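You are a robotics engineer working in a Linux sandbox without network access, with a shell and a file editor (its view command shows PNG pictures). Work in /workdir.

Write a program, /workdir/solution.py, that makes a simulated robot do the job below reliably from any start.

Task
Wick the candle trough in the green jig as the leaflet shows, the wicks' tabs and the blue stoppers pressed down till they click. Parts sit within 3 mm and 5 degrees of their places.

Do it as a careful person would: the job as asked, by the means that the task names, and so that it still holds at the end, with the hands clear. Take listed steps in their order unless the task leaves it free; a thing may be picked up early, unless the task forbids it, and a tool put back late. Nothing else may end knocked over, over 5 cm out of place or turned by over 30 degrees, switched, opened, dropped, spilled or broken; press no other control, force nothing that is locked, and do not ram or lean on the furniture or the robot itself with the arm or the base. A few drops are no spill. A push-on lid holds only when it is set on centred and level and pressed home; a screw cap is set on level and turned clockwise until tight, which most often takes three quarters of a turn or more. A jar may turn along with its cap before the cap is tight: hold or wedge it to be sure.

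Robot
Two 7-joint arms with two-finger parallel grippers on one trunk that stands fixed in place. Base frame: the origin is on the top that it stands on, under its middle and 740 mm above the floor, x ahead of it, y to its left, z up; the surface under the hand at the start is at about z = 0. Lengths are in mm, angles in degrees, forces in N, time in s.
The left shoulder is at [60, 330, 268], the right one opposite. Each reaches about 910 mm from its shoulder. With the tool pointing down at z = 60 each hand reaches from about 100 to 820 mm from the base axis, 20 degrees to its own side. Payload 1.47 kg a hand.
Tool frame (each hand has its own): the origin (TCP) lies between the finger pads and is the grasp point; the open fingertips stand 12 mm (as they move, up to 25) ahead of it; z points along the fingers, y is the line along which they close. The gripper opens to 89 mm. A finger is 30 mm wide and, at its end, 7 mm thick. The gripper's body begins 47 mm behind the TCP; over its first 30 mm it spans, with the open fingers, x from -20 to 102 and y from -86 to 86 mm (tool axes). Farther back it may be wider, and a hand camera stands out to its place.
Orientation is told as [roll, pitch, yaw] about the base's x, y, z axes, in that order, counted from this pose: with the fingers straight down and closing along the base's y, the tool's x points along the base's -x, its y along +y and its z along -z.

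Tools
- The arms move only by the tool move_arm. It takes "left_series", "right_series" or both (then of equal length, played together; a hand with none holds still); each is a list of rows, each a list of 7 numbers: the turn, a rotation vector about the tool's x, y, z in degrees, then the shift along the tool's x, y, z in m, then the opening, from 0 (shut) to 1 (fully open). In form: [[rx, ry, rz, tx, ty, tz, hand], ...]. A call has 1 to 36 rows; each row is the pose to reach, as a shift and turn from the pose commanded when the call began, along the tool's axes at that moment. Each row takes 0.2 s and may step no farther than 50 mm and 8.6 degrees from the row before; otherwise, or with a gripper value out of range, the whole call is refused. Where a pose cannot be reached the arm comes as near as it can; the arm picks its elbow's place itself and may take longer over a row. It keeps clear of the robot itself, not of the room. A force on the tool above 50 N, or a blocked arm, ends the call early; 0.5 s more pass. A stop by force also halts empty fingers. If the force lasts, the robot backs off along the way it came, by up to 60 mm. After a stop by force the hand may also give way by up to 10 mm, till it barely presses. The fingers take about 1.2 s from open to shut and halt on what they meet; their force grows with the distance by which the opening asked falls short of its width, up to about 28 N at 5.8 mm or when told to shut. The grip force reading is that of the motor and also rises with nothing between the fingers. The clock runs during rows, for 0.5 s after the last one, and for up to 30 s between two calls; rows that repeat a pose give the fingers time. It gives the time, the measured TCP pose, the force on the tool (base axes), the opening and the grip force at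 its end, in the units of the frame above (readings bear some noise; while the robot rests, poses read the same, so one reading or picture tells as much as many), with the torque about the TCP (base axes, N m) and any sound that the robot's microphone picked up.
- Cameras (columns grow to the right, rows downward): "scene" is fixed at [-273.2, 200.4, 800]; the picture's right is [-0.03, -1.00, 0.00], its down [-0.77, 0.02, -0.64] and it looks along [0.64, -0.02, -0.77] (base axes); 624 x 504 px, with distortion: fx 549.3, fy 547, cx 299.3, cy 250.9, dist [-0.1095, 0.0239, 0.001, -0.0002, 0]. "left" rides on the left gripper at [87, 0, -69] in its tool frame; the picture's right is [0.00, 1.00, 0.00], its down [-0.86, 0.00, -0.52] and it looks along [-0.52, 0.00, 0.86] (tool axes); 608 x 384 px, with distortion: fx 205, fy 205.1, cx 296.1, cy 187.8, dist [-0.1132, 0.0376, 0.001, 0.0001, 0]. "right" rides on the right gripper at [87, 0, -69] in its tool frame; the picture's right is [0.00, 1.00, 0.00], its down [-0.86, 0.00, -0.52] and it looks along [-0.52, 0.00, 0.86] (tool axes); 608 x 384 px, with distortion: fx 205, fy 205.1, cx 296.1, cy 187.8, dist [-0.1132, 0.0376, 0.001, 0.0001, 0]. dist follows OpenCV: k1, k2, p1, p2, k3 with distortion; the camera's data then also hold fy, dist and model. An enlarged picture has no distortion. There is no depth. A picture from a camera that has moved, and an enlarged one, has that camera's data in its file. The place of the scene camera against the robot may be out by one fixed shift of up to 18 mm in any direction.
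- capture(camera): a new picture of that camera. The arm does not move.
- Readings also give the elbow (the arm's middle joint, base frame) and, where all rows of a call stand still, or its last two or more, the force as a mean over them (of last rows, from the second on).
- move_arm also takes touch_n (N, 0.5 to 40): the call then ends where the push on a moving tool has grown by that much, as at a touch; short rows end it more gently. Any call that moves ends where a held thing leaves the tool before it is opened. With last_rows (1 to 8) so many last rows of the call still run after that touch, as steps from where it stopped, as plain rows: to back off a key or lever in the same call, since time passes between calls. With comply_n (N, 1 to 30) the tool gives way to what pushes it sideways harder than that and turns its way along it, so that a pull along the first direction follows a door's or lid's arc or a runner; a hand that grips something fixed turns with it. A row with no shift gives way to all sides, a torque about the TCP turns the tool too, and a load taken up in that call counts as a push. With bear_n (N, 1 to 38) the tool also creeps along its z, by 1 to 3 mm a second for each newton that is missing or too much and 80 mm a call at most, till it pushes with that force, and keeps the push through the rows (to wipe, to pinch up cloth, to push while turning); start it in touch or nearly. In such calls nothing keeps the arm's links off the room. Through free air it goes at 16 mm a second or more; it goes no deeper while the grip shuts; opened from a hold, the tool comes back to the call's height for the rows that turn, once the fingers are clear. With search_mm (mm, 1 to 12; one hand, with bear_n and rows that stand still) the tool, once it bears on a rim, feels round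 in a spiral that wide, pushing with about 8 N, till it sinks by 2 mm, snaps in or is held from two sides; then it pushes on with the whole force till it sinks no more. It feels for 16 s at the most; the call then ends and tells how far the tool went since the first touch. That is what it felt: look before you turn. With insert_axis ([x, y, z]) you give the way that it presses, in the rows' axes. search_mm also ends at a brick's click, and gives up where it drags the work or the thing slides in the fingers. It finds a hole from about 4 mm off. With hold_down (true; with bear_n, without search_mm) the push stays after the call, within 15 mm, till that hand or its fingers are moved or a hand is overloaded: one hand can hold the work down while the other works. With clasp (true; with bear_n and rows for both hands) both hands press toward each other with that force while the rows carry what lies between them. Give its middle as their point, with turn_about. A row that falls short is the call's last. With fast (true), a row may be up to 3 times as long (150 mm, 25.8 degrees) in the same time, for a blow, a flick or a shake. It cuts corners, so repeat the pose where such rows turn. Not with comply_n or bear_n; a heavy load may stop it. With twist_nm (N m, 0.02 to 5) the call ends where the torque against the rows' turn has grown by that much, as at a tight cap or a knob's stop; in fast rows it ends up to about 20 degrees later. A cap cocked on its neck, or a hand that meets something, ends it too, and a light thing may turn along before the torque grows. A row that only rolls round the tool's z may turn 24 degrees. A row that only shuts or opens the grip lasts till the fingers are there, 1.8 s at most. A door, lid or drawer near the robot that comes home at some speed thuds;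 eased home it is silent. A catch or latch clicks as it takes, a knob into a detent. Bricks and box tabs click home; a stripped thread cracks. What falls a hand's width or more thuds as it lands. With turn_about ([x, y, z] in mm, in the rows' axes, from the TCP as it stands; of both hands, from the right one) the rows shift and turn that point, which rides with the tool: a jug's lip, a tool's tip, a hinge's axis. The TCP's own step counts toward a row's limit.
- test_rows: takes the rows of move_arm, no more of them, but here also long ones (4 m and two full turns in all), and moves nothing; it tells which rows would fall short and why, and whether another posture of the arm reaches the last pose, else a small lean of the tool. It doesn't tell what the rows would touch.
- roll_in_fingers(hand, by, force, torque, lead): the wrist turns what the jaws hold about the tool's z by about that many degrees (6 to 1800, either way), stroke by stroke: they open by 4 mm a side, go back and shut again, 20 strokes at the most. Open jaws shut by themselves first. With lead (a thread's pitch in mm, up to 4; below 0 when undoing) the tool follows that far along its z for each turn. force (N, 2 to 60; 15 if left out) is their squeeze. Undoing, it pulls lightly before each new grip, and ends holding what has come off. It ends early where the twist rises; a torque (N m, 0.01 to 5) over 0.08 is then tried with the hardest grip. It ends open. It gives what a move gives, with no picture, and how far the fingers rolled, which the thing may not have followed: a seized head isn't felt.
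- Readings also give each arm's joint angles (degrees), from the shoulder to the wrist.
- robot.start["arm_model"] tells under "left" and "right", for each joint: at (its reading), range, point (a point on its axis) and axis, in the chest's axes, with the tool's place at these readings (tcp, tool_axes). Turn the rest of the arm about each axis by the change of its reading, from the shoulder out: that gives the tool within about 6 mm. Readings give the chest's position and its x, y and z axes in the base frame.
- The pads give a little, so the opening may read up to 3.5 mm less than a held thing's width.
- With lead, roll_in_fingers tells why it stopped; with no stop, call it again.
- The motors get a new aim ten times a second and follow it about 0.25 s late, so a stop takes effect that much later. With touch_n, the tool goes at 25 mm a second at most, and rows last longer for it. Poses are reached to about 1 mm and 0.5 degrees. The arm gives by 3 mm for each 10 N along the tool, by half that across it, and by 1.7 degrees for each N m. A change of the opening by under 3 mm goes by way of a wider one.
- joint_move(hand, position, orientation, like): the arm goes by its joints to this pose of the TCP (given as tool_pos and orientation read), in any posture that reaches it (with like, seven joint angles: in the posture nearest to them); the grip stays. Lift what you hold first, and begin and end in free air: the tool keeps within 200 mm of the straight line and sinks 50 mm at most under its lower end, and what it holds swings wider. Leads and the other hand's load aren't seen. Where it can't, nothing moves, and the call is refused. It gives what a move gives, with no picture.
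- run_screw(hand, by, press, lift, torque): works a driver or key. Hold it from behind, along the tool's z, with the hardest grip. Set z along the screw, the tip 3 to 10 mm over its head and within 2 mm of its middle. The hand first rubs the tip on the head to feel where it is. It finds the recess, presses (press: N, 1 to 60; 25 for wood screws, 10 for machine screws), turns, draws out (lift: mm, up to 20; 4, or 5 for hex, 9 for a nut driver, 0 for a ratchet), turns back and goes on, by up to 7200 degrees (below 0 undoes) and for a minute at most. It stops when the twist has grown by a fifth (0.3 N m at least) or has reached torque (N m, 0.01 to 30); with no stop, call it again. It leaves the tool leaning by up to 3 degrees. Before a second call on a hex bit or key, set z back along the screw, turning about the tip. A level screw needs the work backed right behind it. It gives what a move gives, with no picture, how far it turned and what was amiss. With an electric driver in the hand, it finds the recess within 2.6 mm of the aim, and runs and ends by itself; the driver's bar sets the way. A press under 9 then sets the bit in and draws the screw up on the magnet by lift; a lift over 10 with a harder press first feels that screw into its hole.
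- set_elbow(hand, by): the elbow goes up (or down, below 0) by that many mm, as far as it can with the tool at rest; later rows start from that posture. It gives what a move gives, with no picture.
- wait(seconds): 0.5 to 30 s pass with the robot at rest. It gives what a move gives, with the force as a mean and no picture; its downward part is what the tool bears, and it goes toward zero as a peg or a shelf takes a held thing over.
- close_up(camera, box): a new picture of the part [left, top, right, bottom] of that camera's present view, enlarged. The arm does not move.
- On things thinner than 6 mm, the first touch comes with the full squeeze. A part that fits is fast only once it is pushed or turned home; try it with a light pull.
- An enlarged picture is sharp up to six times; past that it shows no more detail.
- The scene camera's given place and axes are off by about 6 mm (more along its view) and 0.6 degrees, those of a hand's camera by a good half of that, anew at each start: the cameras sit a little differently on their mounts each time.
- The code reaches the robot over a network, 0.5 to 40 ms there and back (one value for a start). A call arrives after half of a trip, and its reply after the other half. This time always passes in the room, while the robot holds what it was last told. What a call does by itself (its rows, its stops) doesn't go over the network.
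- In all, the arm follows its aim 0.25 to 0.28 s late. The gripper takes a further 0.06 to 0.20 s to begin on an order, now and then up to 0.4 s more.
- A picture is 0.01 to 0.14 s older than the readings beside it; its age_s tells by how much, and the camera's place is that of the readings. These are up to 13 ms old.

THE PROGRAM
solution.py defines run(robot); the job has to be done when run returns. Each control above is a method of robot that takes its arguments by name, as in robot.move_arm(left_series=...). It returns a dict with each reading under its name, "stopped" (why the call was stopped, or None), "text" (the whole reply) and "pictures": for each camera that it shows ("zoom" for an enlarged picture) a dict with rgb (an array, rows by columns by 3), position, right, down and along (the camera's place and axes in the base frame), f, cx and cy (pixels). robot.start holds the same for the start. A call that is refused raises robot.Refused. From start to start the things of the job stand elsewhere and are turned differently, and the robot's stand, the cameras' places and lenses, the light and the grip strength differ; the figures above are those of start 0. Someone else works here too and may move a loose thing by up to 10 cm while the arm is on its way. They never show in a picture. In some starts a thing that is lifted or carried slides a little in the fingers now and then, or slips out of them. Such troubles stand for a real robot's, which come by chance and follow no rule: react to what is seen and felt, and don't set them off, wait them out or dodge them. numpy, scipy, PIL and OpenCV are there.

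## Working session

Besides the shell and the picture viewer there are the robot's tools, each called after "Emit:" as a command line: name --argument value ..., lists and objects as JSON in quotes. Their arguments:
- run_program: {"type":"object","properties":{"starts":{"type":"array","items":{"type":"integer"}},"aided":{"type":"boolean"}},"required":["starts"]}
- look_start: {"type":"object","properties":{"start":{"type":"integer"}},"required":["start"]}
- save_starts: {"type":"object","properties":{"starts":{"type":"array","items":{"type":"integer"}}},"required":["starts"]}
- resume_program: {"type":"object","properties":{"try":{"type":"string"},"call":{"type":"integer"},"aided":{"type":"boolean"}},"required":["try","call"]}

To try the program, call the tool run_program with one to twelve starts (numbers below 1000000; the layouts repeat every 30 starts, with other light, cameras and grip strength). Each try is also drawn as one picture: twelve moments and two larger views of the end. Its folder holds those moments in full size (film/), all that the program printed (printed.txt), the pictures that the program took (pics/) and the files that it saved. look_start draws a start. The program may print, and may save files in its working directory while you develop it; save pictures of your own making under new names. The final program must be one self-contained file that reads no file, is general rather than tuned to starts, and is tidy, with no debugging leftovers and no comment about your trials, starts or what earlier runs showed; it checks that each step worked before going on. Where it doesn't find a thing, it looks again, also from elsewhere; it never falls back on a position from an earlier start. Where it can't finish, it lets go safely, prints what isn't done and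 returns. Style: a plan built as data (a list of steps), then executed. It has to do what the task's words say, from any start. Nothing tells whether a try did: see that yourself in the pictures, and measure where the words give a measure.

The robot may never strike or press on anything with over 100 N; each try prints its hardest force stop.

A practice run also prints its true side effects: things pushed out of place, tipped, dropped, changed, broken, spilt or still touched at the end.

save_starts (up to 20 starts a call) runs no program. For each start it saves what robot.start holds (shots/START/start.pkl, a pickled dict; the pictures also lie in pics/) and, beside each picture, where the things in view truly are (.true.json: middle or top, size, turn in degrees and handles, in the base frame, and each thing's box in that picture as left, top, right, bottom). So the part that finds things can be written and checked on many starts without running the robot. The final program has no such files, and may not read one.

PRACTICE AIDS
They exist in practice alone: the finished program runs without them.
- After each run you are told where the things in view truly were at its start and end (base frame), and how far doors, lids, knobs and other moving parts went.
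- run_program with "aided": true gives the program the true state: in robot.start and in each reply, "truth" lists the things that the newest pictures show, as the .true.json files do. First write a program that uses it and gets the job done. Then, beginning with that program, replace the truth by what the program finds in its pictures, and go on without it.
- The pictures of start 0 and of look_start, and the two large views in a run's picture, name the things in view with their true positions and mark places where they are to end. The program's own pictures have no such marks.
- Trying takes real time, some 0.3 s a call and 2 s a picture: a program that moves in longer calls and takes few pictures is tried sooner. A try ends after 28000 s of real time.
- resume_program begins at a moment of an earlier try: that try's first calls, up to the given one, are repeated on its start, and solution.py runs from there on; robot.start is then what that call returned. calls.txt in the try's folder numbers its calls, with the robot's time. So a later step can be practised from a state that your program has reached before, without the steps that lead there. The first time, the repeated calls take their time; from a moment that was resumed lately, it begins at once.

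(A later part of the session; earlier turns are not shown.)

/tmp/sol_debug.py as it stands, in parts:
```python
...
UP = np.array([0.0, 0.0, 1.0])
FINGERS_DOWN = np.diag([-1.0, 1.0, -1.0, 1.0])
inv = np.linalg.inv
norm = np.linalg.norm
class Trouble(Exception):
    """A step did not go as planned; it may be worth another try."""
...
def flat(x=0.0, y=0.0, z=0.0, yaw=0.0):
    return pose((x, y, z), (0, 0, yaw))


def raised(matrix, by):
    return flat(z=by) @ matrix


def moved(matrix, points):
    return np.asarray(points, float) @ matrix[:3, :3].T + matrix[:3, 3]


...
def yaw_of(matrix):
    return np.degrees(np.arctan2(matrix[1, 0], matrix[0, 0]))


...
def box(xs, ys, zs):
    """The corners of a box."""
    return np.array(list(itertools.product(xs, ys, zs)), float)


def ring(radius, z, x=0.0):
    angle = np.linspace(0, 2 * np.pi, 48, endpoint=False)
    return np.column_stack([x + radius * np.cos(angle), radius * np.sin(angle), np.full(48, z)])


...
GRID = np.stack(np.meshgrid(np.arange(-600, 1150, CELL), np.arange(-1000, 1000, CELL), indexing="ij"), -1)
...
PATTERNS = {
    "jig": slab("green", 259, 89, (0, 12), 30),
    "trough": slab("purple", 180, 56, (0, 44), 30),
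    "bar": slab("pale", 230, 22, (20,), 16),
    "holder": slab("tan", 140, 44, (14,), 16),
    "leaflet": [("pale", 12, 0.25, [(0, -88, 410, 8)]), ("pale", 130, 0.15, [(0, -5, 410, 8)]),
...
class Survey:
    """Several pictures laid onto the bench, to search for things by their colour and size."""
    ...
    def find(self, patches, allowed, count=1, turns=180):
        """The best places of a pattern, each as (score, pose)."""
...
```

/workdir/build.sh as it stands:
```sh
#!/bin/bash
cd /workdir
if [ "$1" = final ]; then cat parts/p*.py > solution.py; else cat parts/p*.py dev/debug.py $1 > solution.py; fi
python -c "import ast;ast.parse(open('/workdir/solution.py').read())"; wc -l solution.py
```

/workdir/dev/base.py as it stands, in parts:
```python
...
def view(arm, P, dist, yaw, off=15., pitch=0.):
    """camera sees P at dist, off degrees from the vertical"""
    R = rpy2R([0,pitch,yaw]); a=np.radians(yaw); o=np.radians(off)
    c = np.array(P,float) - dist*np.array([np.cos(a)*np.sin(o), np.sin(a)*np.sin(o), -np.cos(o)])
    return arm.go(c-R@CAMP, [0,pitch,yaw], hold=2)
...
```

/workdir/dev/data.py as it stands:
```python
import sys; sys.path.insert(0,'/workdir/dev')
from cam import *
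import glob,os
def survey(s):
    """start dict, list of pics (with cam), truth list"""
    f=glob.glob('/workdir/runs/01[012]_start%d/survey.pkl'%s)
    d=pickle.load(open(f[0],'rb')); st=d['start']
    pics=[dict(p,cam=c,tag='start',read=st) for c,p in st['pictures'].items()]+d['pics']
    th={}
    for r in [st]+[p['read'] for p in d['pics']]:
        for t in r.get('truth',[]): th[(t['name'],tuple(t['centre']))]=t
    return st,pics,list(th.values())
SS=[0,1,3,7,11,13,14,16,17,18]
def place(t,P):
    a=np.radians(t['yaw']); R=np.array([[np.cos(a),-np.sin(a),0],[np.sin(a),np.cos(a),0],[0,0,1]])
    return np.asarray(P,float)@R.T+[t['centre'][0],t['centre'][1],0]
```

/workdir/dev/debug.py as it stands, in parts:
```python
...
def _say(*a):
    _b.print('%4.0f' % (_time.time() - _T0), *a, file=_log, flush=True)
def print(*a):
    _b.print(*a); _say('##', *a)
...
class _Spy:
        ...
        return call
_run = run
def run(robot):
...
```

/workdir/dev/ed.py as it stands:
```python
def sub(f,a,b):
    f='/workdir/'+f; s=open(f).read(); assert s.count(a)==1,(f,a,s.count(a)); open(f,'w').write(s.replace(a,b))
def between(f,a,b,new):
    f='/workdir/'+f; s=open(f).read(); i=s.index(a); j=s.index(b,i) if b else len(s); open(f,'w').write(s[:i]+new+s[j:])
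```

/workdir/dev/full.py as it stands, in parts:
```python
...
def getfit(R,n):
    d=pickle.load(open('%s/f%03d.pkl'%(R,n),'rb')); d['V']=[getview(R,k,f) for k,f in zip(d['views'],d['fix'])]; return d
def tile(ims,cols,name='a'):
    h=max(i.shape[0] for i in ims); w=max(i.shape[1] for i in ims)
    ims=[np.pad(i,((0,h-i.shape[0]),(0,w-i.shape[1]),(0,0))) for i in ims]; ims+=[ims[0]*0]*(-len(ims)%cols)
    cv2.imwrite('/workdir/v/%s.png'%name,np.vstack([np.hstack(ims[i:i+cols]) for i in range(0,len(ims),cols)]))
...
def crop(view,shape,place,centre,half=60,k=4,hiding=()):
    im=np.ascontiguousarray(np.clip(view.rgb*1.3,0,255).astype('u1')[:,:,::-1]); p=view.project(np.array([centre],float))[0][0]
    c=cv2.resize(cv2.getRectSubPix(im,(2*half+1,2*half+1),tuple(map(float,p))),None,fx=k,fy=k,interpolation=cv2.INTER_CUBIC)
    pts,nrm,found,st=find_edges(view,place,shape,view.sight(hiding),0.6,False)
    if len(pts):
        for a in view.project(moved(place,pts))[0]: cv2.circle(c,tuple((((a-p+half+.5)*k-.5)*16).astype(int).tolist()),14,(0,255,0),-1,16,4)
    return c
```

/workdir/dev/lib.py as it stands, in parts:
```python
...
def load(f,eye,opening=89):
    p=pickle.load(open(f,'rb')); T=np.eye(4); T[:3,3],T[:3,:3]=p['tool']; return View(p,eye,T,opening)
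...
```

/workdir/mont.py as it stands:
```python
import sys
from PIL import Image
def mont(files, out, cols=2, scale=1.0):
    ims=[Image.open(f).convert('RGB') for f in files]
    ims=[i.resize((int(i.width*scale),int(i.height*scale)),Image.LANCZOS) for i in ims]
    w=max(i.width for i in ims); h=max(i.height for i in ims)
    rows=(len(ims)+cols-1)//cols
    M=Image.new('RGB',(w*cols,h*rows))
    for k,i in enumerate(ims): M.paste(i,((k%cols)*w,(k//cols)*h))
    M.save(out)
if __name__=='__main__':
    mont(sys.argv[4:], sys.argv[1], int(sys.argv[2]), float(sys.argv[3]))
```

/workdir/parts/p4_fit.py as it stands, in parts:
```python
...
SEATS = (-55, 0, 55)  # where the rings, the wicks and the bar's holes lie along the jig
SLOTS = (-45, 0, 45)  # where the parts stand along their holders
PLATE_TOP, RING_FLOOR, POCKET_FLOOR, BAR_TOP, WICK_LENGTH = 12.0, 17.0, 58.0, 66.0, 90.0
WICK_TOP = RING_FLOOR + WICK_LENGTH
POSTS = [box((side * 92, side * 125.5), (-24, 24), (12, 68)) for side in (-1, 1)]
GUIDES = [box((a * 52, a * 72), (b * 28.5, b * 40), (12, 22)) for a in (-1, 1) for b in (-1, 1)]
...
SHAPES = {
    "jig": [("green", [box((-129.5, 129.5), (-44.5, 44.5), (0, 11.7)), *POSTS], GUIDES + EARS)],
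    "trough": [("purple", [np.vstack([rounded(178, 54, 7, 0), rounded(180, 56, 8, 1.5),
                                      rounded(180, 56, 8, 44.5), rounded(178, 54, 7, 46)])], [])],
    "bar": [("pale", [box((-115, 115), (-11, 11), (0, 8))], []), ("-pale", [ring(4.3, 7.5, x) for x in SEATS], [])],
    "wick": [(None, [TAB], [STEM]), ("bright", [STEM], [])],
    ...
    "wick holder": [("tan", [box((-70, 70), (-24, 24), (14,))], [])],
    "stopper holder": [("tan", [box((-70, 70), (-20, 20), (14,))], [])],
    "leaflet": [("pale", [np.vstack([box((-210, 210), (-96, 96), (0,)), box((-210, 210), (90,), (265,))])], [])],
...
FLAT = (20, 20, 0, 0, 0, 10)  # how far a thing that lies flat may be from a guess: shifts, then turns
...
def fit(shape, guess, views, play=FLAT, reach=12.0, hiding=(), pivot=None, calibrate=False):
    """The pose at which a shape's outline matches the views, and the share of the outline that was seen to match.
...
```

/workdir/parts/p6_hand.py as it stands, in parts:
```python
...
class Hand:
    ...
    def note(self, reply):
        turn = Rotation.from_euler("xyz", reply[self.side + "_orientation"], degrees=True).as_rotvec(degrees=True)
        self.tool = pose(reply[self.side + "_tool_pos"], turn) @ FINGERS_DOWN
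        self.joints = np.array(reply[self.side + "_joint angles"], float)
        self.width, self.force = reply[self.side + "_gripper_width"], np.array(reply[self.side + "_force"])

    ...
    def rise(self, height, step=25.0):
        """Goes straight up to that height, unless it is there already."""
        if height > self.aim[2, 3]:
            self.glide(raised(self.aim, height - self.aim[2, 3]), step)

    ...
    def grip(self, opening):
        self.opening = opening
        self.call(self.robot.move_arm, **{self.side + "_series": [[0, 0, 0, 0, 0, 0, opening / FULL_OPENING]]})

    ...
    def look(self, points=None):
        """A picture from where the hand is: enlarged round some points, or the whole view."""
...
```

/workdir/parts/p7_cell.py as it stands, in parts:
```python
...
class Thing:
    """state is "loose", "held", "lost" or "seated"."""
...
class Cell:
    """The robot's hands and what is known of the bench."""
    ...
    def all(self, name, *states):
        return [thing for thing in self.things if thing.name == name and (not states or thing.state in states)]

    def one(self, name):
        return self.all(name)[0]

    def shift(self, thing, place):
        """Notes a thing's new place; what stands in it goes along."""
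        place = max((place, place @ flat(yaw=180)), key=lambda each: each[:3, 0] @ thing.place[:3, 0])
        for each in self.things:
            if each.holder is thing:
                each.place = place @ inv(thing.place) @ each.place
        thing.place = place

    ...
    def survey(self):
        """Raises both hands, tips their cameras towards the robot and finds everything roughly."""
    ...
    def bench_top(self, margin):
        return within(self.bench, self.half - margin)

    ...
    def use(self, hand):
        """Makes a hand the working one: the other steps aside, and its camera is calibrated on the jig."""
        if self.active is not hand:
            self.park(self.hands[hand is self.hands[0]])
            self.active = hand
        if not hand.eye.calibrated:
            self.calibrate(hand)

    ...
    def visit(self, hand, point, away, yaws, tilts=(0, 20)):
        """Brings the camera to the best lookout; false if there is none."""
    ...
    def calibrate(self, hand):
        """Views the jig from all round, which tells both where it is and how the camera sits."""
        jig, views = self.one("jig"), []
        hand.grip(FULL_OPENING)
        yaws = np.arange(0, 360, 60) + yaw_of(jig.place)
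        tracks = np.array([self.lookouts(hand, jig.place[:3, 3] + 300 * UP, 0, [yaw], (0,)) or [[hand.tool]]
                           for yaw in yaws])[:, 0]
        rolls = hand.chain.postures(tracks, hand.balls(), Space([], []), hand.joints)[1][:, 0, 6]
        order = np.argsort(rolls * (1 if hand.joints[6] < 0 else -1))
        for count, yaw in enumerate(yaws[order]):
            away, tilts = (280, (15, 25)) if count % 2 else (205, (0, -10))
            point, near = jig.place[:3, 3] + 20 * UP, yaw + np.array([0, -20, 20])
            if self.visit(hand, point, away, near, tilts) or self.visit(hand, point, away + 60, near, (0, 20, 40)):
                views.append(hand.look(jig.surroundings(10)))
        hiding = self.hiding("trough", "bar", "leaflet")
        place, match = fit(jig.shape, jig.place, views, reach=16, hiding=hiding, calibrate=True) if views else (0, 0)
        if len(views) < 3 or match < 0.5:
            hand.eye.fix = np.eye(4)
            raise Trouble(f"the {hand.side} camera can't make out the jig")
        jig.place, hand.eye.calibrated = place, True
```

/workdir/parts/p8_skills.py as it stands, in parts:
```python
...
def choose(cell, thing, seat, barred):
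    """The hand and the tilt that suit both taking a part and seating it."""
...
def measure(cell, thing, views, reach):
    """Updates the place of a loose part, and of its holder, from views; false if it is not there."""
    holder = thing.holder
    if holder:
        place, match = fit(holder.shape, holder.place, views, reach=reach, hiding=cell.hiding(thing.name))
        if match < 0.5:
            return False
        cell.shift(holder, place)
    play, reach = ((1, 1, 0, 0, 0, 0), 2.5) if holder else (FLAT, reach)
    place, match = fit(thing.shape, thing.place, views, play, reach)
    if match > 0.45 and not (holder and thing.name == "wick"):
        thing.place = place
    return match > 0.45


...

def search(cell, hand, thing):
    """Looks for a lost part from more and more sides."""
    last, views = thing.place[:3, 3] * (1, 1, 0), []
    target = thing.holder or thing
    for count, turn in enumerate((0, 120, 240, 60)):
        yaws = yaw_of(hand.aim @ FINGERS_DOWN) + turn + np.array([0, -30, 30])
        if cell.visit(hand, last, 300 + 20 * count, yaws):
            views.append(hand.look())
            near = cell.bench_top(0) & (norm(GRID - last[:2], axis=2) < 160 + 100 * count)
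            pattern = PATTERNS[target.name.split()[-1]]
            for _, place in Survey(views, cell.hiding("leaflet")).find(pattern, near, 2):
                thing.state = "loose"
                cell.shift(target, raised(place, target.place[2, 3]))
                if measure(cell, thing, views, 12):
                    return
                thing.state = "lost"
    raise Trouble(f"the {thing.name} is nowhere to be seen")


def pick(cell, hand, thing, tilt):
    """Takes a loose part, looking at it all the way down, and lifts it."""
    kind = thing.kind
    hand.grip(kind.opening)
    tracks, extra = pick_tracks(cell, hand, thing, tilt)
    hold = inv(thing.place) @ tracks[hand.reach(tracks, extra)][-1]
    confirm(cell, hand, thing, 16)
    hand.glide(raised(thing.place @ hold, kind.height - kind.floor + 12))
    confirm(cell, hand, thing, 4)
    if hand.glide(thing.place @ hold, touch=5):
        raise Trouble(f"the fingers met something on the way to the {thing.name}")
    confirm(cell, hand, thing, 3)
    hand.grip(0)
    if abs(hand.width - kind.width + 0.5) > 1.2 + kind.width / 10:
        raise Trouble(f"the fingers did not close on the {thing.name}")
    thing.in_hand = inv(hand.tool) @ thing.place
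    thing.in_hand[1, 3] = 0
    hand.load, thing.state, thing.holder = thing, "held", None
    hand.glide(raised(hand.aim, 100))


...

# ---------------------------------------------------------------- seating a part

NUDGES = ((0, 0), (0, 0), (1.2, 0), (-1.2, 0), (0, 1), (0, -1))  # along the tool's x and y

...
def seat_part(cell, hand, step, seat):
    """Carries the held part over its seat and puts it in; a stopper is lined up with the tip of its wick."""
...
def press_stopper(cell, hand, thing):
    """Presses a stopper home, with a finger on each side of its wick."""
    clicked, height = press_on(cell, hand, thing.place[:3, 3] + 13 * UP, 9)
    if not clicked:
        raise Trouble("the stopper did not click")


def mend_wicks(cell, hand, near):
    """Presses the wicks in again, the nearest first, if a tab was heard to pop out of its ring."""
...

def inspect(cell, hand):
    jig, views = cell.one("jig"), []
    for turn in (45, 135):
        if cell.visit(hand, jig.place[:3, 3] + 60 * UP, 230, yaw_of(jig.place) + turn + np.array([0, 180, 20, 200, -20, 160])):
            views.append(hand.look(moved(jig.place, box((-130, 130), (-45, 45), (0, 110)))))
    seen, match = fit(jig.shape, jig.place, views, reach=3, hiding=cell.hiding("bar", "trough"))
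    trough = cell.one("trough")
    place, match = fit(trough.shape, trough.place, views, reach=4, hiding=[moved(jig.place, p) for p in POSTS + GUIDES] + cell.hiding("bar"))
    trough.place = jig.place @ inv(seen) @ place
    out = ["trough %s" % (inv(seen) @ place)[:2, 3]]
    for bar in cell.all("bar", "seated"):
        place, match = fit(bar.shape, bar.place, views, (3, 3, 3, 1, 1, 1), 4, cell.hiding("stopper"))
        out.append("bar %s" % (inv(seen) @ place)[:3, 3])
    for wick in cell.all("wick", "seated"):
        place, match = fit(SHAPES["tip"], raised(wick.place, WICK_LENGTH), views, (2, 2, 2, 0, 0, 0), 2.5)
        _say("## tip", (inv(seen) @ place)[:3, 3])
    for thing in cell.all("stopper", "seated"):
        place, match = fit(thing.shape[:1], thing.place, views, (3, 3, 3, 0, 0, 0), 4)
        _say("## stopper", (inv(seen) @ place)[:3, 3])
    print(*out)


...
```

View /workdir/v/a.png

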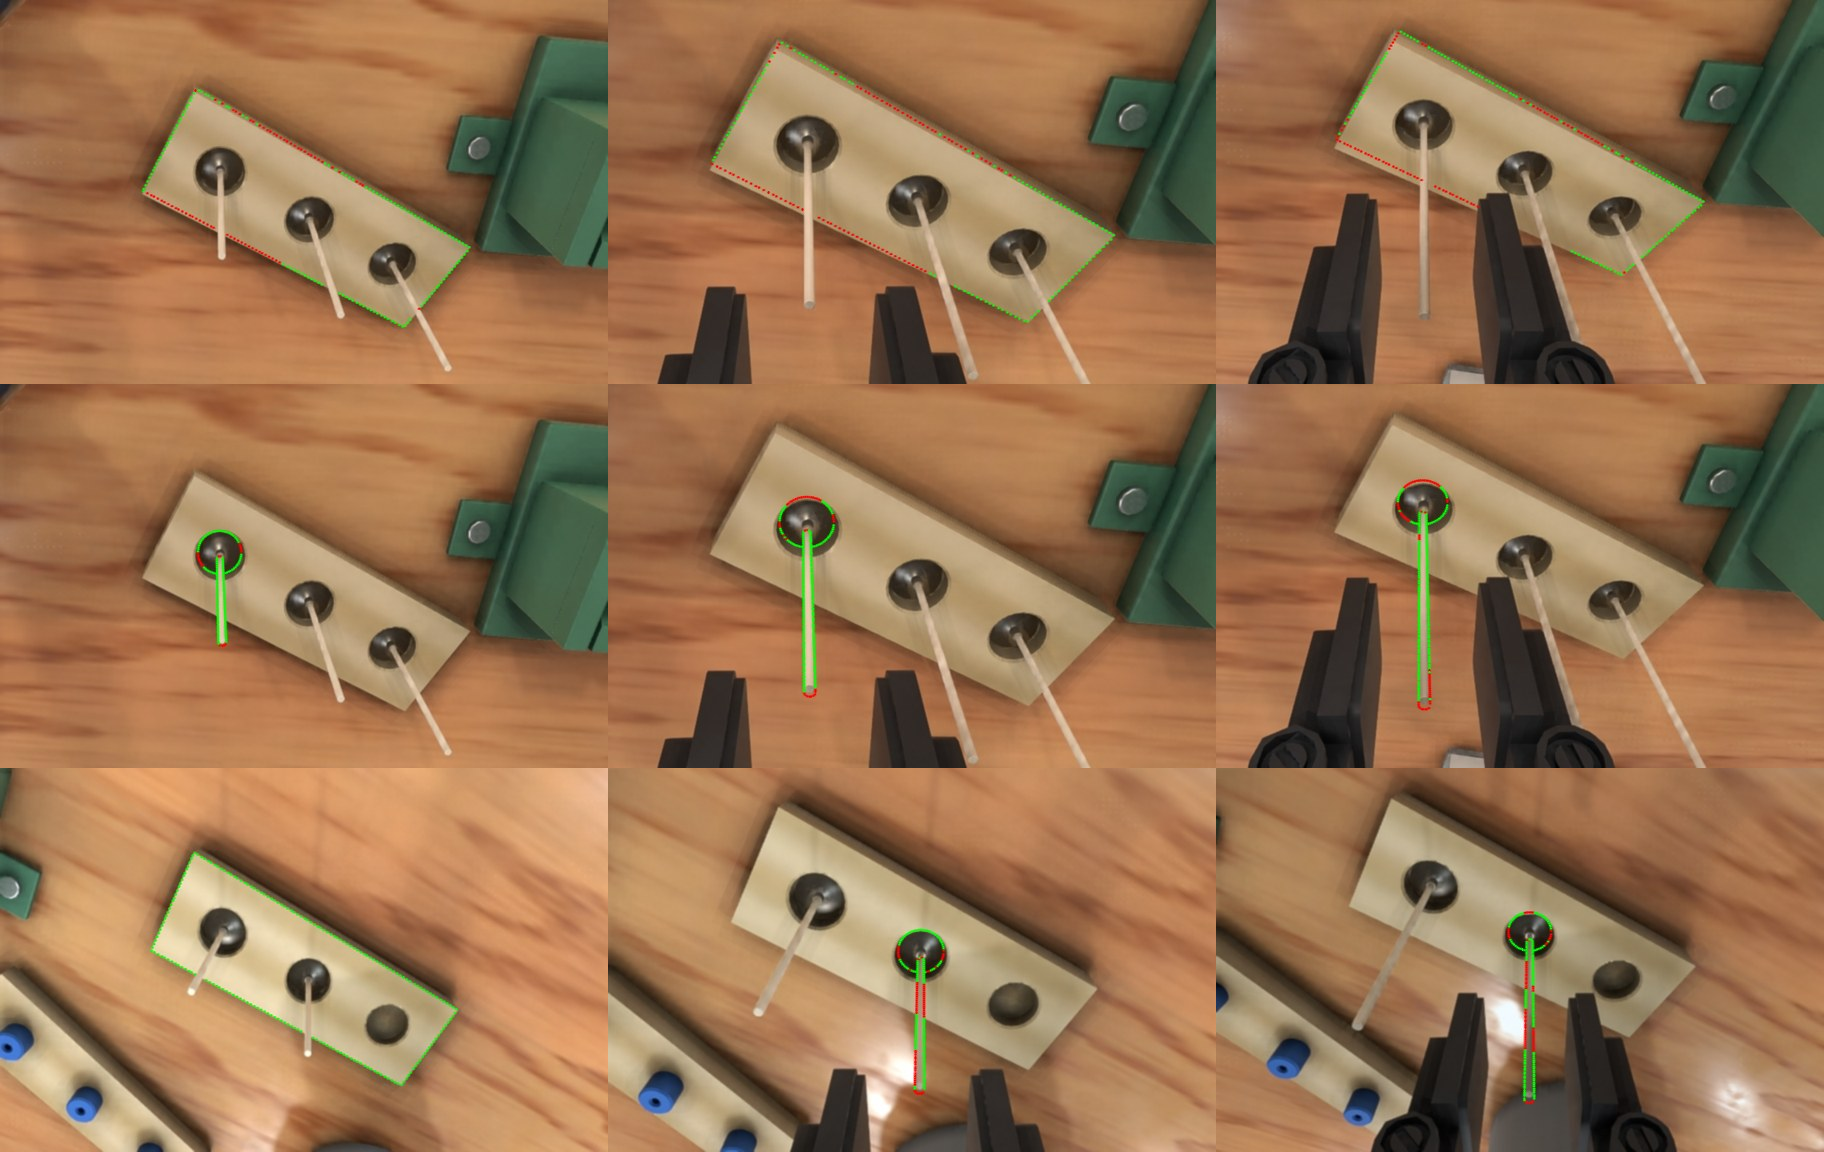

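```bash
cd /workdir; ls runs/028_start3/pics | tail -5; ls runs/028_start3 | grep -v "^f[0-9]\|^v[0-9]"; tail -4 runs/028_start3/calls.txt; cat dev/mini.py; python mont.py v/a.png 2 1.5 $(ls runs/028_start3/pics/*.png | tail -2)
```

```text
151_zoom.png
155_left.json
155_left.png
156_scene.json
156_scene.png
calls.txt
film
film.png
log.txt
pics
printed.txt
solution.py
128 174.2 s move_arm
129 175.7 s wait
130 175.7 s capture
131 175.8 s capture
import numpy as np
from scipy.spatial.transform import Rotation as Rot
class M:
    def __init__(s,robot,h):
        s.r,s.h=robot,h; st=robot.start; s.p=np.array(st[h+'_tool_pos']); s.w=st[h+'_gripper_width']
        s.R=Rot.from_euler('xyz',st[h+'_orientation'],degrees=True).as_matrix()@np.diag([-1,1,-1])
    def go(s,d=(0,0,0),w=None,n=2,base=False,hold=2,**kw):
        if w is not None: s.w=w
        d=np.array(d,float); d=s.R.T@d if base else d
        rows=[[0,0,0,*map(float,d*min(1,(k+1)/n)/1000),s.w/89] for k in range(n+hold)]
        r=s.r.move_arm(**{s.h+'_series':rows},**kw); h=s.h
        print(r[h+'_tool_pos'],r[h+'_orientation'],'F',r[h+'_force'],'M',r[h+'_moment'],'w',r[h+'_gripper_width'],(r['stopped'] or '')[:25],[l for l in r['text'].split('\n') if l.startswith('heard')]); return r
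```

View /workdir/v/a.png

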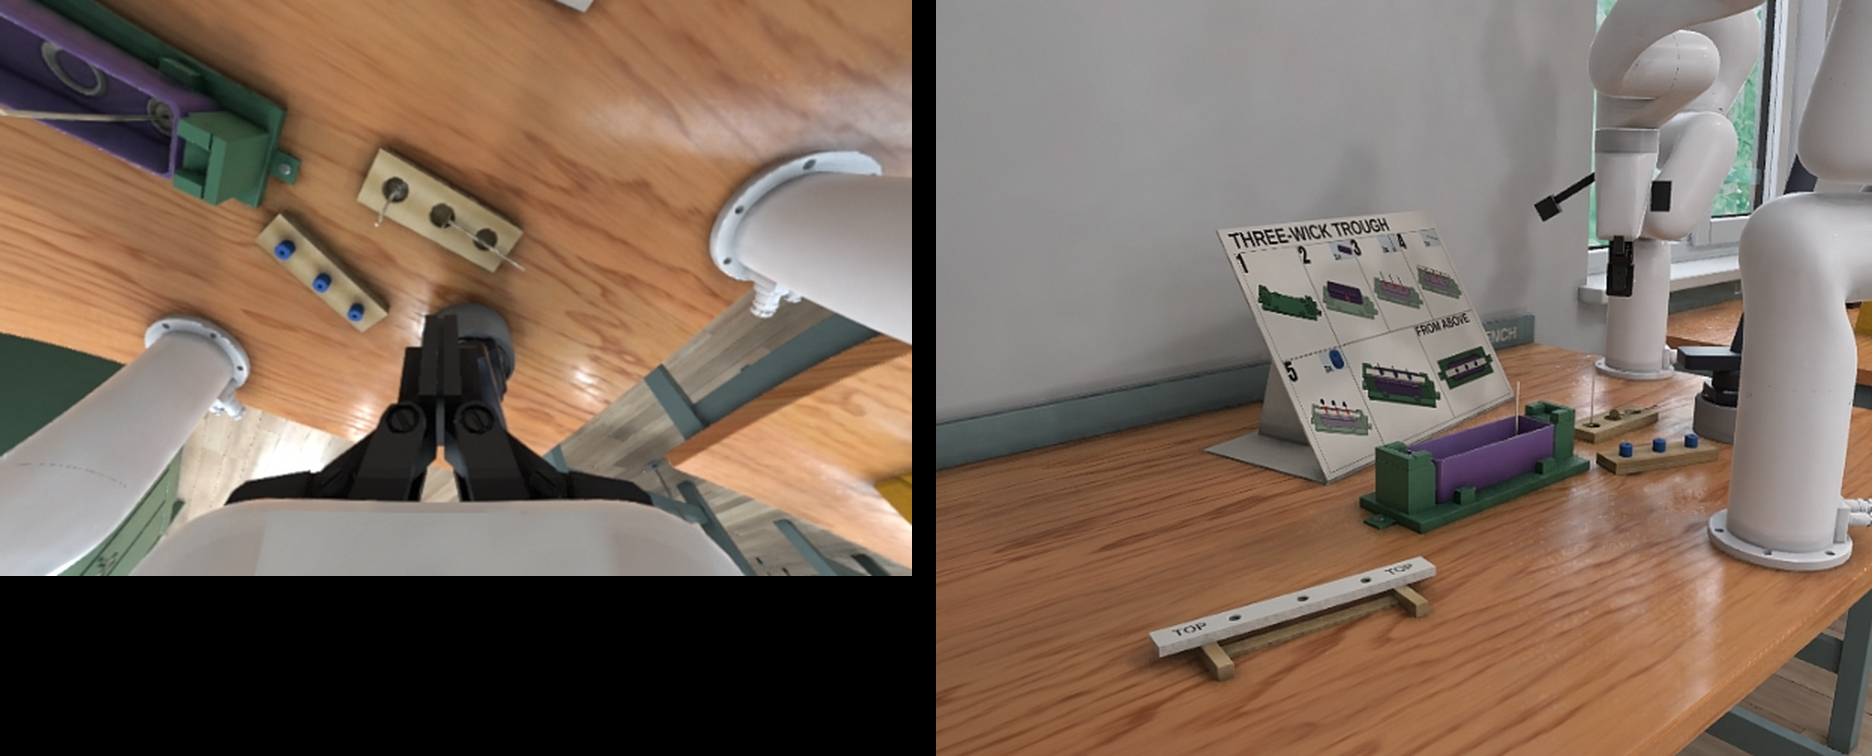

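```bash
cd /workdir; cat > /tmp/t1.py <<'E'
exec(open('/workdir/dev/full.py').read())
ims=[]
for R in ['runs/028_start3','runs/028_start4','runs/028_start6']:
    for f in sorted(glob.glob(R+'/f*.pkl')):
        n=int(f[-7:-4]); d=pickle.load(open(f,'rb'))
        if d['name']!='wick holder': continue
        d=getfit(R,n); out=[]
        for r in (10,10.5,11):
            P,q=fit([("-tan",[ring(r,14,x) for x in SLOTS],[])],d['place'],d['V'],FLAT,4,d['hiding'])
            out.append('%s %.1f q%.2f'%(P[:2,3],yaw_of(P),q))
        print(R[-1],n,d['place'][:2,3],'%.1f'%yaw_of(d['place']),'|',' | '.join(out))
        if n<13 and R[-1]=='4': ims.append(crop(d['V'][0],[("-tan",[ring(10.5,14,x) for x in SLOTS],[])],P,moved(P,(-45,0,14)),50,5))
tile(ims,3)
E
python /tmp/t1.py; grep -i -A12 "truly" runs/028_start4/printed.txt | head; python - <<'E'
import json,glob
f=sorted(glob.glob('/workdir/shots/*/pics/*.true.json'))[0]
print(open(f).read()[:1500])
E
```

```text
3 9 [151.6  -16.81] 44.3 | [151.53 -16.99] 44.3 q0.97 | [151.45 -16.95] 44.3 q0.95 | [151.27 -16.87] 44.4 q0.96
3 11 [151.38 -16.74] 44.4 | [151.37 -17.03] 44.3 q1.00 | [151.31 -17.03] 44.3 q0.99 | [151.08 -17.  ] 44.5 q1.00
3 13 [151.34 -16.68] 44.4 | [151.33 -17.02] 44.3 q0.99 | [151.24 -17.04] 44.3 q0.99 | [151.03 -16.98] 44.5 q1.00
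3 16 [151.41 -16.37] 44.2 | [151.54 -16.46] 44.3 q0.99 | [151.48 -16.43] 44.3 q0.99 | [151.33 -16.33] 44.5 q1.00
3 18 [151.21 -16.34] 44.2 | [151.5  -16.53] 44.3 q1.00 | [151.47 -16.54] 44.3 q0.99 | [151.45 -16.53] 44.3 q0.97
3 20 [150.98 -16.16] 44.2 | [151.29 -16.39] 44.2 q1.00 | [151.25 -16.39] 44.2 q0.99 | [151.22 -16.38] 44.2 q0.97
4 8 [204.   29.5] 20.5 | [203.87  29.12] 21.2 q0.98 | [203.8   29.13] 21.2 q0.99 | [203.7   29.14] 21.1 q0.99
4 10 [203.87  29.99] 20.0 | [203.73  29.2 ] 21.2 q1.00 | [203.64  29.21] 21.1 q0.99 | [203.55  29.21] 21.1 q0.99
4 12 [203.5   30.46] 19.4 | [203.52  29.06] 21.1 q0.99 | [203.48  29.06] 21.1 q0.99 | [203.46  29.06] 21.1 q0.99
4 16 [203.78  29.33] 20.9 | [203.52  29.33] 20.8 q1.00 | [203.45  29.33] 20.8 q0.99 | [203.38  29.33] 20.7 q0.99
4 18 [204.26  29.24] 20.8 | [203.9   29.23] 20.8 q1.00 | [203.82  29.25] 20.8 q1.00 | [203.72  29.28] 20.8 q1.00
4 20 [204.22  28.9 ] 20.7 | [203.83  28.89] 20.8 q0.99 | [203.77  28.93] 20.8 q0.99 | [203.63  28.94] 20.9 q0.99
4 23 [204.12  29.3 ] 20.9 | [203.86  29.42] 21.0 q1.00 | [203.8   29.39] 20.9 q1.00 | [203.7   29.36] 20.9 q1.00
4 25 [204.41  29.18] 20.9 | [204.11  29.23] 20.9 q1.00 | [204.01  29.23] 20.9 q1.00 | [203.87  29.22] 20.8 q1.00
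4 27 [204.27  29.  ] 20.9 | [203.81  29.03] 20.9 q1.00 | [203.76  28.97] 20.9 q1.00 | [203.75  28.92] 20.9 q1.00
6 8 [193.39   0.23] 65.5 | [195.56  -0.99] 65.4 q0.97 | [195.49  -1.  ] 65.4 q0.97 | [195.27  -0.97] 65.5 q0.97
6 10 [196.01  -1.34] 65.5 | [195.47  -1.38] 65.5 q0.97 | [195.39  -1.39] 65.4 q0.97 | [195.27  -1.31] 65.5 q0.95
6 12 [196.08  -1.26] 65.5 | [195.41  -1.31] 65.5 q0.99 | [195.36  -1.31] 65.5 q0.99 | [195.29  -1.28] 65.5 q0.98
6 15 [195.46  -0.79] 65.4 | [195.12  -0.67] 65.4 q0.99 | [195.07  -0.66] 65.5 q1.00 | [194.82  -0.64] 65.5 q1.00
6 17 [195.38  -1.04] 65.4 | [194.86  -0.88] 65.3 q1.00 | [194.81  -0.87] 65.3 q0.98 | [194.62  -0.84] 65.4 q1.00
6 19 [195.85  -1.03] 65.4 | [195.2   -0.81] 65.3 q0.99 | [195.13  -0.84] 65.3 q0.96 | [195.06  -0.81] 65.4 q0.98
6 22 [195.01  -0.5 ] 65.5 | [194.78  -0.22] 65.4 q0.99 | [194.75  -0.18] 65.4 q1.00 | [194.51  -0.14] 65.5 q0.99
6 24 [195.23  -0.75] 65.4 | [194.76  -0.33] 65.4 q1.00 | [194.74  -0.29] 65.4 q0.98 | [194.55  -0.31] 65.4 q0.98
6 26 [195.33  -0.81] 65.4 | [194.84  -0.28] 65.4 q1.00 | [194.8   -0.27] 65.4 q0.99 | [194.65  -0.34] 65.4 q0.98
{"time_s": 0.0, "things": [{"name": "candle trough", "centre": [565.0, 360.0, 23.0], "size": [180.0, 56.0, 46.0], "yaw": -95.0, "tilt": 0, "foot_top_z": [0.0, 46.0], "box": [262, 186, 366, 230]}, {"name": "centring bar", "centre": [376.0, 417.0, 16.0], "size": [230.0, 22.0, 8.0], "yaw": -140.0, "tilt": 0, "foot_top_z": [12.0, 20.0], "box": [301, 20, 399, 161]}, {"name": "trough wick", "centre": [160.0, 1.0, 51.0], "size": [19.0, 19.0, 90.0], "yaw": -109.0, "tilt": 0, "foot_top_z": [6.0, 97.0]}, {"name": "wick stopper", "centre": [147.0, 175.0, 18.0], "size": [15.0, 15.0, 18.0], "yaw": -130.0, "tilt": 0, "foot_top_z": [9.0, 27.0]}, {"name": "trough wick", "centre":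 [146.0, -41.0, 51.0], "size": [19.0, 19.0, 90.0], "yaw": -109.0, "tilt": 0, "foot_top_z": [6.0, 97.0]}, {"name": "wick stopper", "centre": [117.0, 142.0, 18.0], "size": [15.0, 15.0, 18.0], "yaw": -130.0, "tilt": 0, "foot_top_z": [9.0, 27.0]}, {"name": "trough wick", "centre": [131.0, -84.0, 51.0], "size": [19.0, 19.0, 90.0], "yaw": -109.0, "tilt": 0, "foot_top_z": [6.0, 97.0]}, {"name": "wick stopper", "centre": [87.0, 109.0, 18.0], "size": [15.0, 15.0, 18.0], "yaw": -130.0, "tilt": 0, "foot_top_z": [9.0, 27.0]}, {"name": "leaflet", "centre": [429.0, -7.0, 133.0], "size": [420.0, 193.0, 265.0], "yaw": -138.0, "tilt": 0, "foot_top_z": [0.0, 265.0], "box": [-299, -187, 234, 456]}, {"name": "bar rest", "centre": [368.0, 427.0, 6.0], "size": [172.0, 60.0, 12.0], "yaw": -140.0, "tilt": 0, "foot_top_z": [0.0, 12.0], "box"
```

View /workdir/v/a.png

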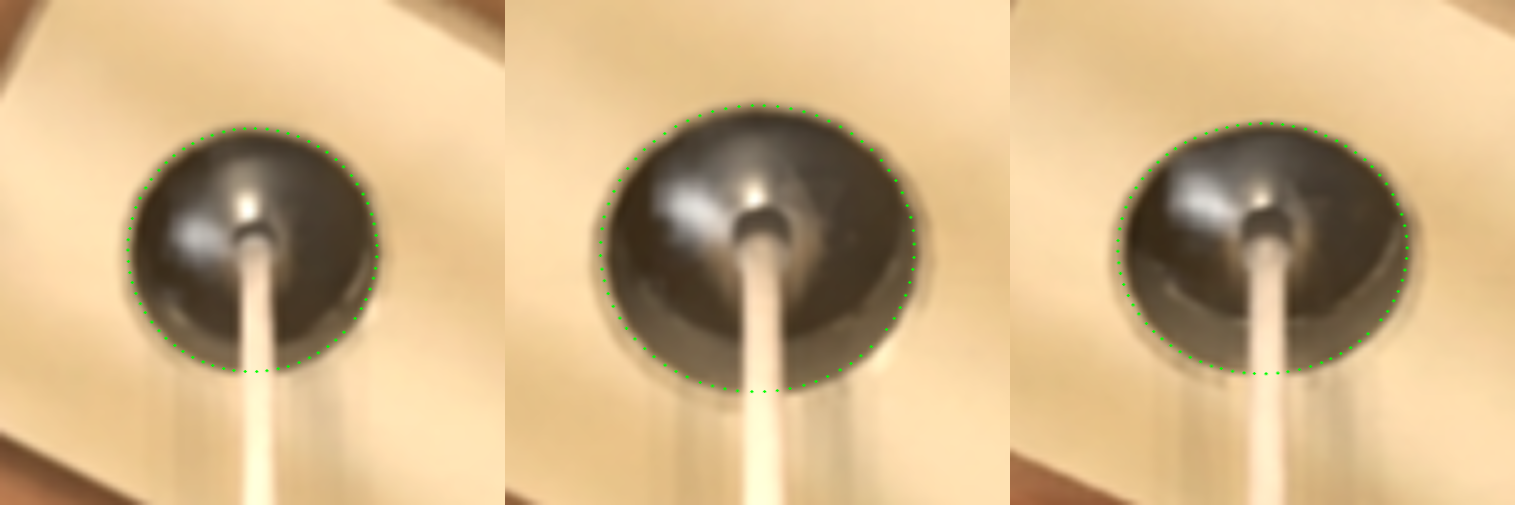

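```bash
cd /workdir; cp parts/p8_skills.py /tmp/p8_old.py; python - <<'E'
s=open('/workdir/parts/p8_skills.py').read()
i=s.index('\n\n# ---------------------------------------------------------------- seating a part')
a,b=s[:i],s[i:]
j=a.index('def search('); k=a.index('def pick(')
a=a[:j]+a[k:]
open('/workdir/parts/p8_take.py','w').write(a)
open('/workdir/parts/pa_seat.py','w').write(b)
import os; os.remove('/workdir/parts/p8_skills.py')
exec(open('/workdir/dev/ed.py').read())
import inspect
print(open('/workdir/dev/ed.py').read())
E
cat > parts/p9_recover.py <<'E'


# ---------------------------------------------------------------- finding a part again

def look_round(cell, hand, middle, span):
    """Pictures of the bench within span of a point, slanting in from up to four sides."""
    views, start = [], yaw_of(hand.aim @ FINGERS_DOWN)
    for turn in (0, 90, 180, 270):
        yaws = start + turn * (1 if hand.joints[6] < 0 or turn > 0 and sense > 0 else -1) + np.array([0, -25, 25])
        sense = 1
        if cell.visit(hand, middle, 140 + span, yaws, (-25, -12)) or cell.visit(hand, middle, 200 + span, yaws, (0, 25)):
            views.append(hand.look(middle + box((-span, span), (-span, span), (0, 30)) * (0.8, 0.8, 1)))
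    return views
E
```

```text
def sub(f,a,b):
    f='/workdir/'+f; s=open(f).read(); assert s.count(a)==1,(f,a,s.count(a)); open(f,'w').write(s.replace(a,b))
def between(f,a,b,new):
    f='/workdir/'+f; s=open(f).read(); i=s.index(a); j=s.index(b,i) if b else len(s); open(f,'w').write(s[:i]+new+s[j:])
```

```bash
cd /workdir; cat > parts/p9_recover.py <<'E'


# ---------------------------------------------------------------- finding a part again

ANYHOW = (10, 10, 10, 10, 10, 10)


def look_round(cell, hand, middle, span):
    """Pictures of the bench within span of a point, slanting in from up to four sides."""
    views = []
    for yaw in yaw_of(hand.aim @ FINGERS_DOWN) + np.array([0, 90, 180, 270]):
        yaws = yaw + np.array([0, -25, 25])
        if cell.visit(hand, middle, 150 + span, yaws, (-25, -12)) or cell.visit(hand, middle, 200 + span, yaws, (0, 25)):
            views.append(hand.look(middle + box((-span, span), (-span, span), (0,))))
    return views


def find_flat(cell, thing, views, middle, span):
    """Looks for the trough or the bar, or for the holder of a part; true if the part is then in view."""
    target = thing.holder or thing
    near = cell.bench_top(0) & (norm(GRID - middle[:2], axis=2) < 1.5 * span)
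    for _, place in Survey(views, cell.hiding("leaflet")).find(PATTERNS[target.name.split()[-1]], near, 2):
        if thing.holder:
            place, match = fit(target.shape, place, views, reach=14)
        else:
            place, match = fit(target.shape, raised(place, 6), views, ANYHOW, 16)
        if match > 0.55:
            cell.shift(target, place)
            return not thing.holder or measure(cell, thing, views, 3)
    return False


def search(cell, hand, thing):
    """Looks for a lost part round where it was last, then farther and farther out."""
    middle = thing.place[:3, 3] * (1, 1, 0)
    for span in (110, 220):
        views = look_round(cell, hand, middle, span)
        if (thing.holder or thing.kind.turns == 2) and find_flat(cell, thing, views, middle, span):
            thing.state = "loose"
            return
    raise SystemError(f"the {thing.name} is nowhere to be seen")
E
python - <<'E'
exec(open('/workdir/dev/ed.py').read())
sub('parts/p4_fit.py','''    "stopper holder":''','''    "pockets": [("-tan", [ring(10.2, 14, x) for x in SLOTS], [])],
    "stopper holder":''')
sub('parts/p8_take.py','''        cell.shift(holder, place)
''','''        if thing.name == "wick":
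            place = fit(SHAPES["pockets"], place, views, reach=4, hiding=cell.hiding("wick"))[0]
        cell.shift(holder, place)
''')
between('parts/p7_cell.py','        yaws = np.arange(0, 360, 60) + yaw_of(jig.place)','            away, tilts','''        for count, yaw in enumerate(yaw_of(hand.aim @ FINGERS_DOWN) + np.arange(0, 360, 60)):
''')
between('parts/pa_seat.py','def inspect(',None,'''def inspect(cell, hand, things):
    """Looks at the jig from both sides; returns those of the seated things that are not seen at their places."""
    jig, views, amiss = cell.one("jig"), [], []
    for turn in (60, 240):
        yaws = yaw_of(jig.place) + turn + np.array([0, 30, 60, -25, 85])
        if cell.visit(hand, jig.place[:3, 3] + 60 * UP, 240, yaws, (0, -12, 15)):
            views.append(hand.look(moved(jig.place, box((-130, 130), (-45, 45), (0, 110)))))
    for thing in things:
        hiding = {"trough": [moved(jig.place, part) for part in POSTS + GUIDES] + cell.hiding("bar"),
                  "bar": cell.hiding("stopper")}.get(thing.name, [])
        shape, place = thing.shape, thing.place
        if thing.name == "wick":
            shape, place = SHAPES["tip"], raised(place, WICK_LENGTH)
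        seen, match = fit(shape, place, views, (2, 2, 2, 1, 1, 1), 4, hiding)
        _say("## check", thing.name, (inv(place) @ seen)[:3, 3], "q%.2f" % match)
    return amiss


Step = namedtuple("Step", "part base x z gates insert")
PLAN = [
    Step("trough", "jig", 0, PLATE_TOP, (68, 22), set_down),
    *(Step("wick", "trough", x, RING_FLOOR - PLATE_TOP, (21.5,), snap_in) for x in SEATS),
    Step("bar", "jig", 0, POCKET_FLOOR, (WICK_TOP, 68), set_down),
    *(Step("stopper", "trough", x, BAR_TOP - PLATE_TOP, (WICK_TOP + 5,), thread_on) for x in SEATS),
]


def carry_out(cell, step):
    """Does one step of the plan; after a mishap it finds the part again and has another go."""
    thing, barred = cell.all(step.part, "lost", "held", "loose")[0], {}
    seat = cell.one(step.base).place @ flat(step.x, 0, step.z)
    for attempt in range(6):
        _mark(cell, step)
        try:
            if thing.state == "lost":
                search(cell, cell.active, thing)
            if thing.state == "loose":
                hand, tilt = choose(cell, thing, seat, barred)
                _say("## STEP", step.part, hand.side, tilt)
                barred[hand.side, tilt] = barred.get((hand.side, tilt), 0) + 15
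                cell.use(hand)
                pick(cell, hand, thing, tilt)
            hand = cell.active
            if thing.state == "held":
                seat_part(cell, hand, step, cell.one(step.base).place @ flat(step.x, 0, step.z))
            if thing.name == "stopper":
                press_stopper(cell, hand, thing)
            mend_wicks(cell, hand, seat)
            if step.insert is set_down:
                inspect(cell, hand, [thing])
            return
        except Trouble as trouble:
            print(f"{trouble}; trying again")
            hand = cell.active
            if not hand.load:
                hand.grip(thing.kind.opening)
            hand.rise(200)
    raise Trouble(f"the {step.part} could not be put in")


def run(robot):
    cell = Cell(robot)
    cell.survey()
    for step in PLAN:
        carry_out(cell, step)
    inspect(cell, cell.active, [thing for thing in cell.things if thing.state == "seated"])
''')
between('dev/debug.py','_run = run',None,'''def _mark(cell, step):
    things = [dict(vars(t), holder=cell.things.index(t.holder) if t.holder else None, kind=None, shape=None) for t in cell.things]
    hands = [dict(aim=h.aim, opening=h.opening, load=cell.things.index(h.load) if h.load else None, eye=vars(h.eye)) for h in cell.hands]
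    snap = dict(things=things, hands=hands, walls=cell.walls, bench=cell.bench, half=cell.half, sounds=cell.sounds, step=PLAN.index(step),
                active=cell.hands.index(cell.active) if cell.active else None, truth=_TRUTH[0],
                start=cell.robot.start)
    _pickle.dump(snap, open('s%03d.pkl' % cell.robot.n, 'wb'))
def _restore(robot, snap):
    now, robot.start = robot.start, snap['start']; cell = Cell(robot)
    cell.walls, cell.bench, cell.half, cell.sounds = snap['walls'], snap['bench'], snap['half'], snap['sounds']
    cell.things = [Thing(t['name'], t['place']) for t in snap['things']]
    for t, d in zip(cell.things, snap['things']):
        vars(t).update({k: v for k, v in d.items() if k not in ('kind', 'shape')}, holder=None if d['holder'] is None else cell.things[d['holder']])
    for h, d in zip(cell.hands, snap['hands']):
        h.aim, h.opening, h.load = d['aim'], d['opening'], None if d['load'] is None else cell.things[d['load']]; vars(h.eye).update(d['eye']); h.note(now)
    cell.active = None if snap['active'] is None else cell.hands[snap['active']]
    return cell
_look_round = look_round
def look_round(cell, hand, middle, span):
    views = _look_round(cell, hand, middle, span); seen = {}
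    _pickle.dump(dict(views=[v.number for v in views], middle=middle, span=span, truth=_TRUTH[0], things=[(t.name, t.place, t.state) for t in cell.things]), open('h%03d.pkl' % cell.robot.n, 'wb'))
    _say('## look_round h%03d' % cell.robot.n, middle, span, len(views))
    return views
_RESUME = None
_run = run
def run(robot):
    spy = _Spy(robot)
    try:
        if _RESUME:
            import base64, zlib
            spy.n, snap = _RESUME[0], _pickle.loads(zlib.decompress(base64.b64decode(_RESUME[1])))
            _go_on(_restore(spy, snap), snap['step'])
        else: _run(spy)
    except Exception:
        print(_tb.format_exc()[-500:])
    print('real time %.0f' % (_time.time() - _T0))
def _go_on(cell, k):
    for step in PLAN[k:]: carry_out(cell, step)
''')
E
cat > dev/resume.py <<'E'
import sys,pickle,zlib,base64,os,numpy as np
R,n=sys.argv[1],int(sys.argv[2]); snap=pickle.load(open('/workdir/runs/%s/s%03d.pkl'%(R,n),'rb'))
st=snap['start']; st['pictures']={k:dict(v,rgb=v['rgb']*0+100) for k,v in st['pictures'].items()}; st.pop('truth',None)
extra=open(sys.argv[3]).read() if len(sys.argv)>3 else ''
open('/tmp/res.py','w').write('_RESUME=(%d,%r)\n'%(n,base64.b64encode(zlib.compress(pickle.dumps(snap))).decode())+extra)
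os.system('/workdir/build.sh /tmp/res.py')
E
./build.sh; grep -n "def calibrate" -A18 parts/p7_cell.py
```

```text
1418 solution.py
172:    def calibrate(self, hand):
173-        """Views the jig from all round, which tells both where it is and how the camera sits."""
174-        jig, views = self.one("jig"), []
175-        hand.grip(FULL_OPENING)
176-        for count, yaw in enumerate(yaw_of(hand.aim @ FINGERS_DOWN) + np.arange(0, 360, 60)):
177-            away, tilts = (280, (15, 25)) if count % 2 else (205, (0, -10))
178-            point, near = jig.place[:3, 3] + 20 * UP, yaw + np.array([0, -20, 20])
179-            if self.visit(hand, point, away, near, tilts) or self.visit(hand, point, away + 60, near, (0, 20, 40)):
180-                views.append(hand.look(jig.surroundings(10)))
181-        hiding = self.hiding("trough", "bar", "leaflet")
182-        place, match = fit(jig.shape, jig.place, views, reach=16, hiding=hiding, calibrate=True) if views else (0, 0)
183-        if len(views) < 3 or match < 0.5:
184-            hand.eye.fix = np.eye(4)
185-            raise Trouble(f"the {hand.side} camera can't make out the jig")
186-        jig.place, hand.eye.calibrated = place, True
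```

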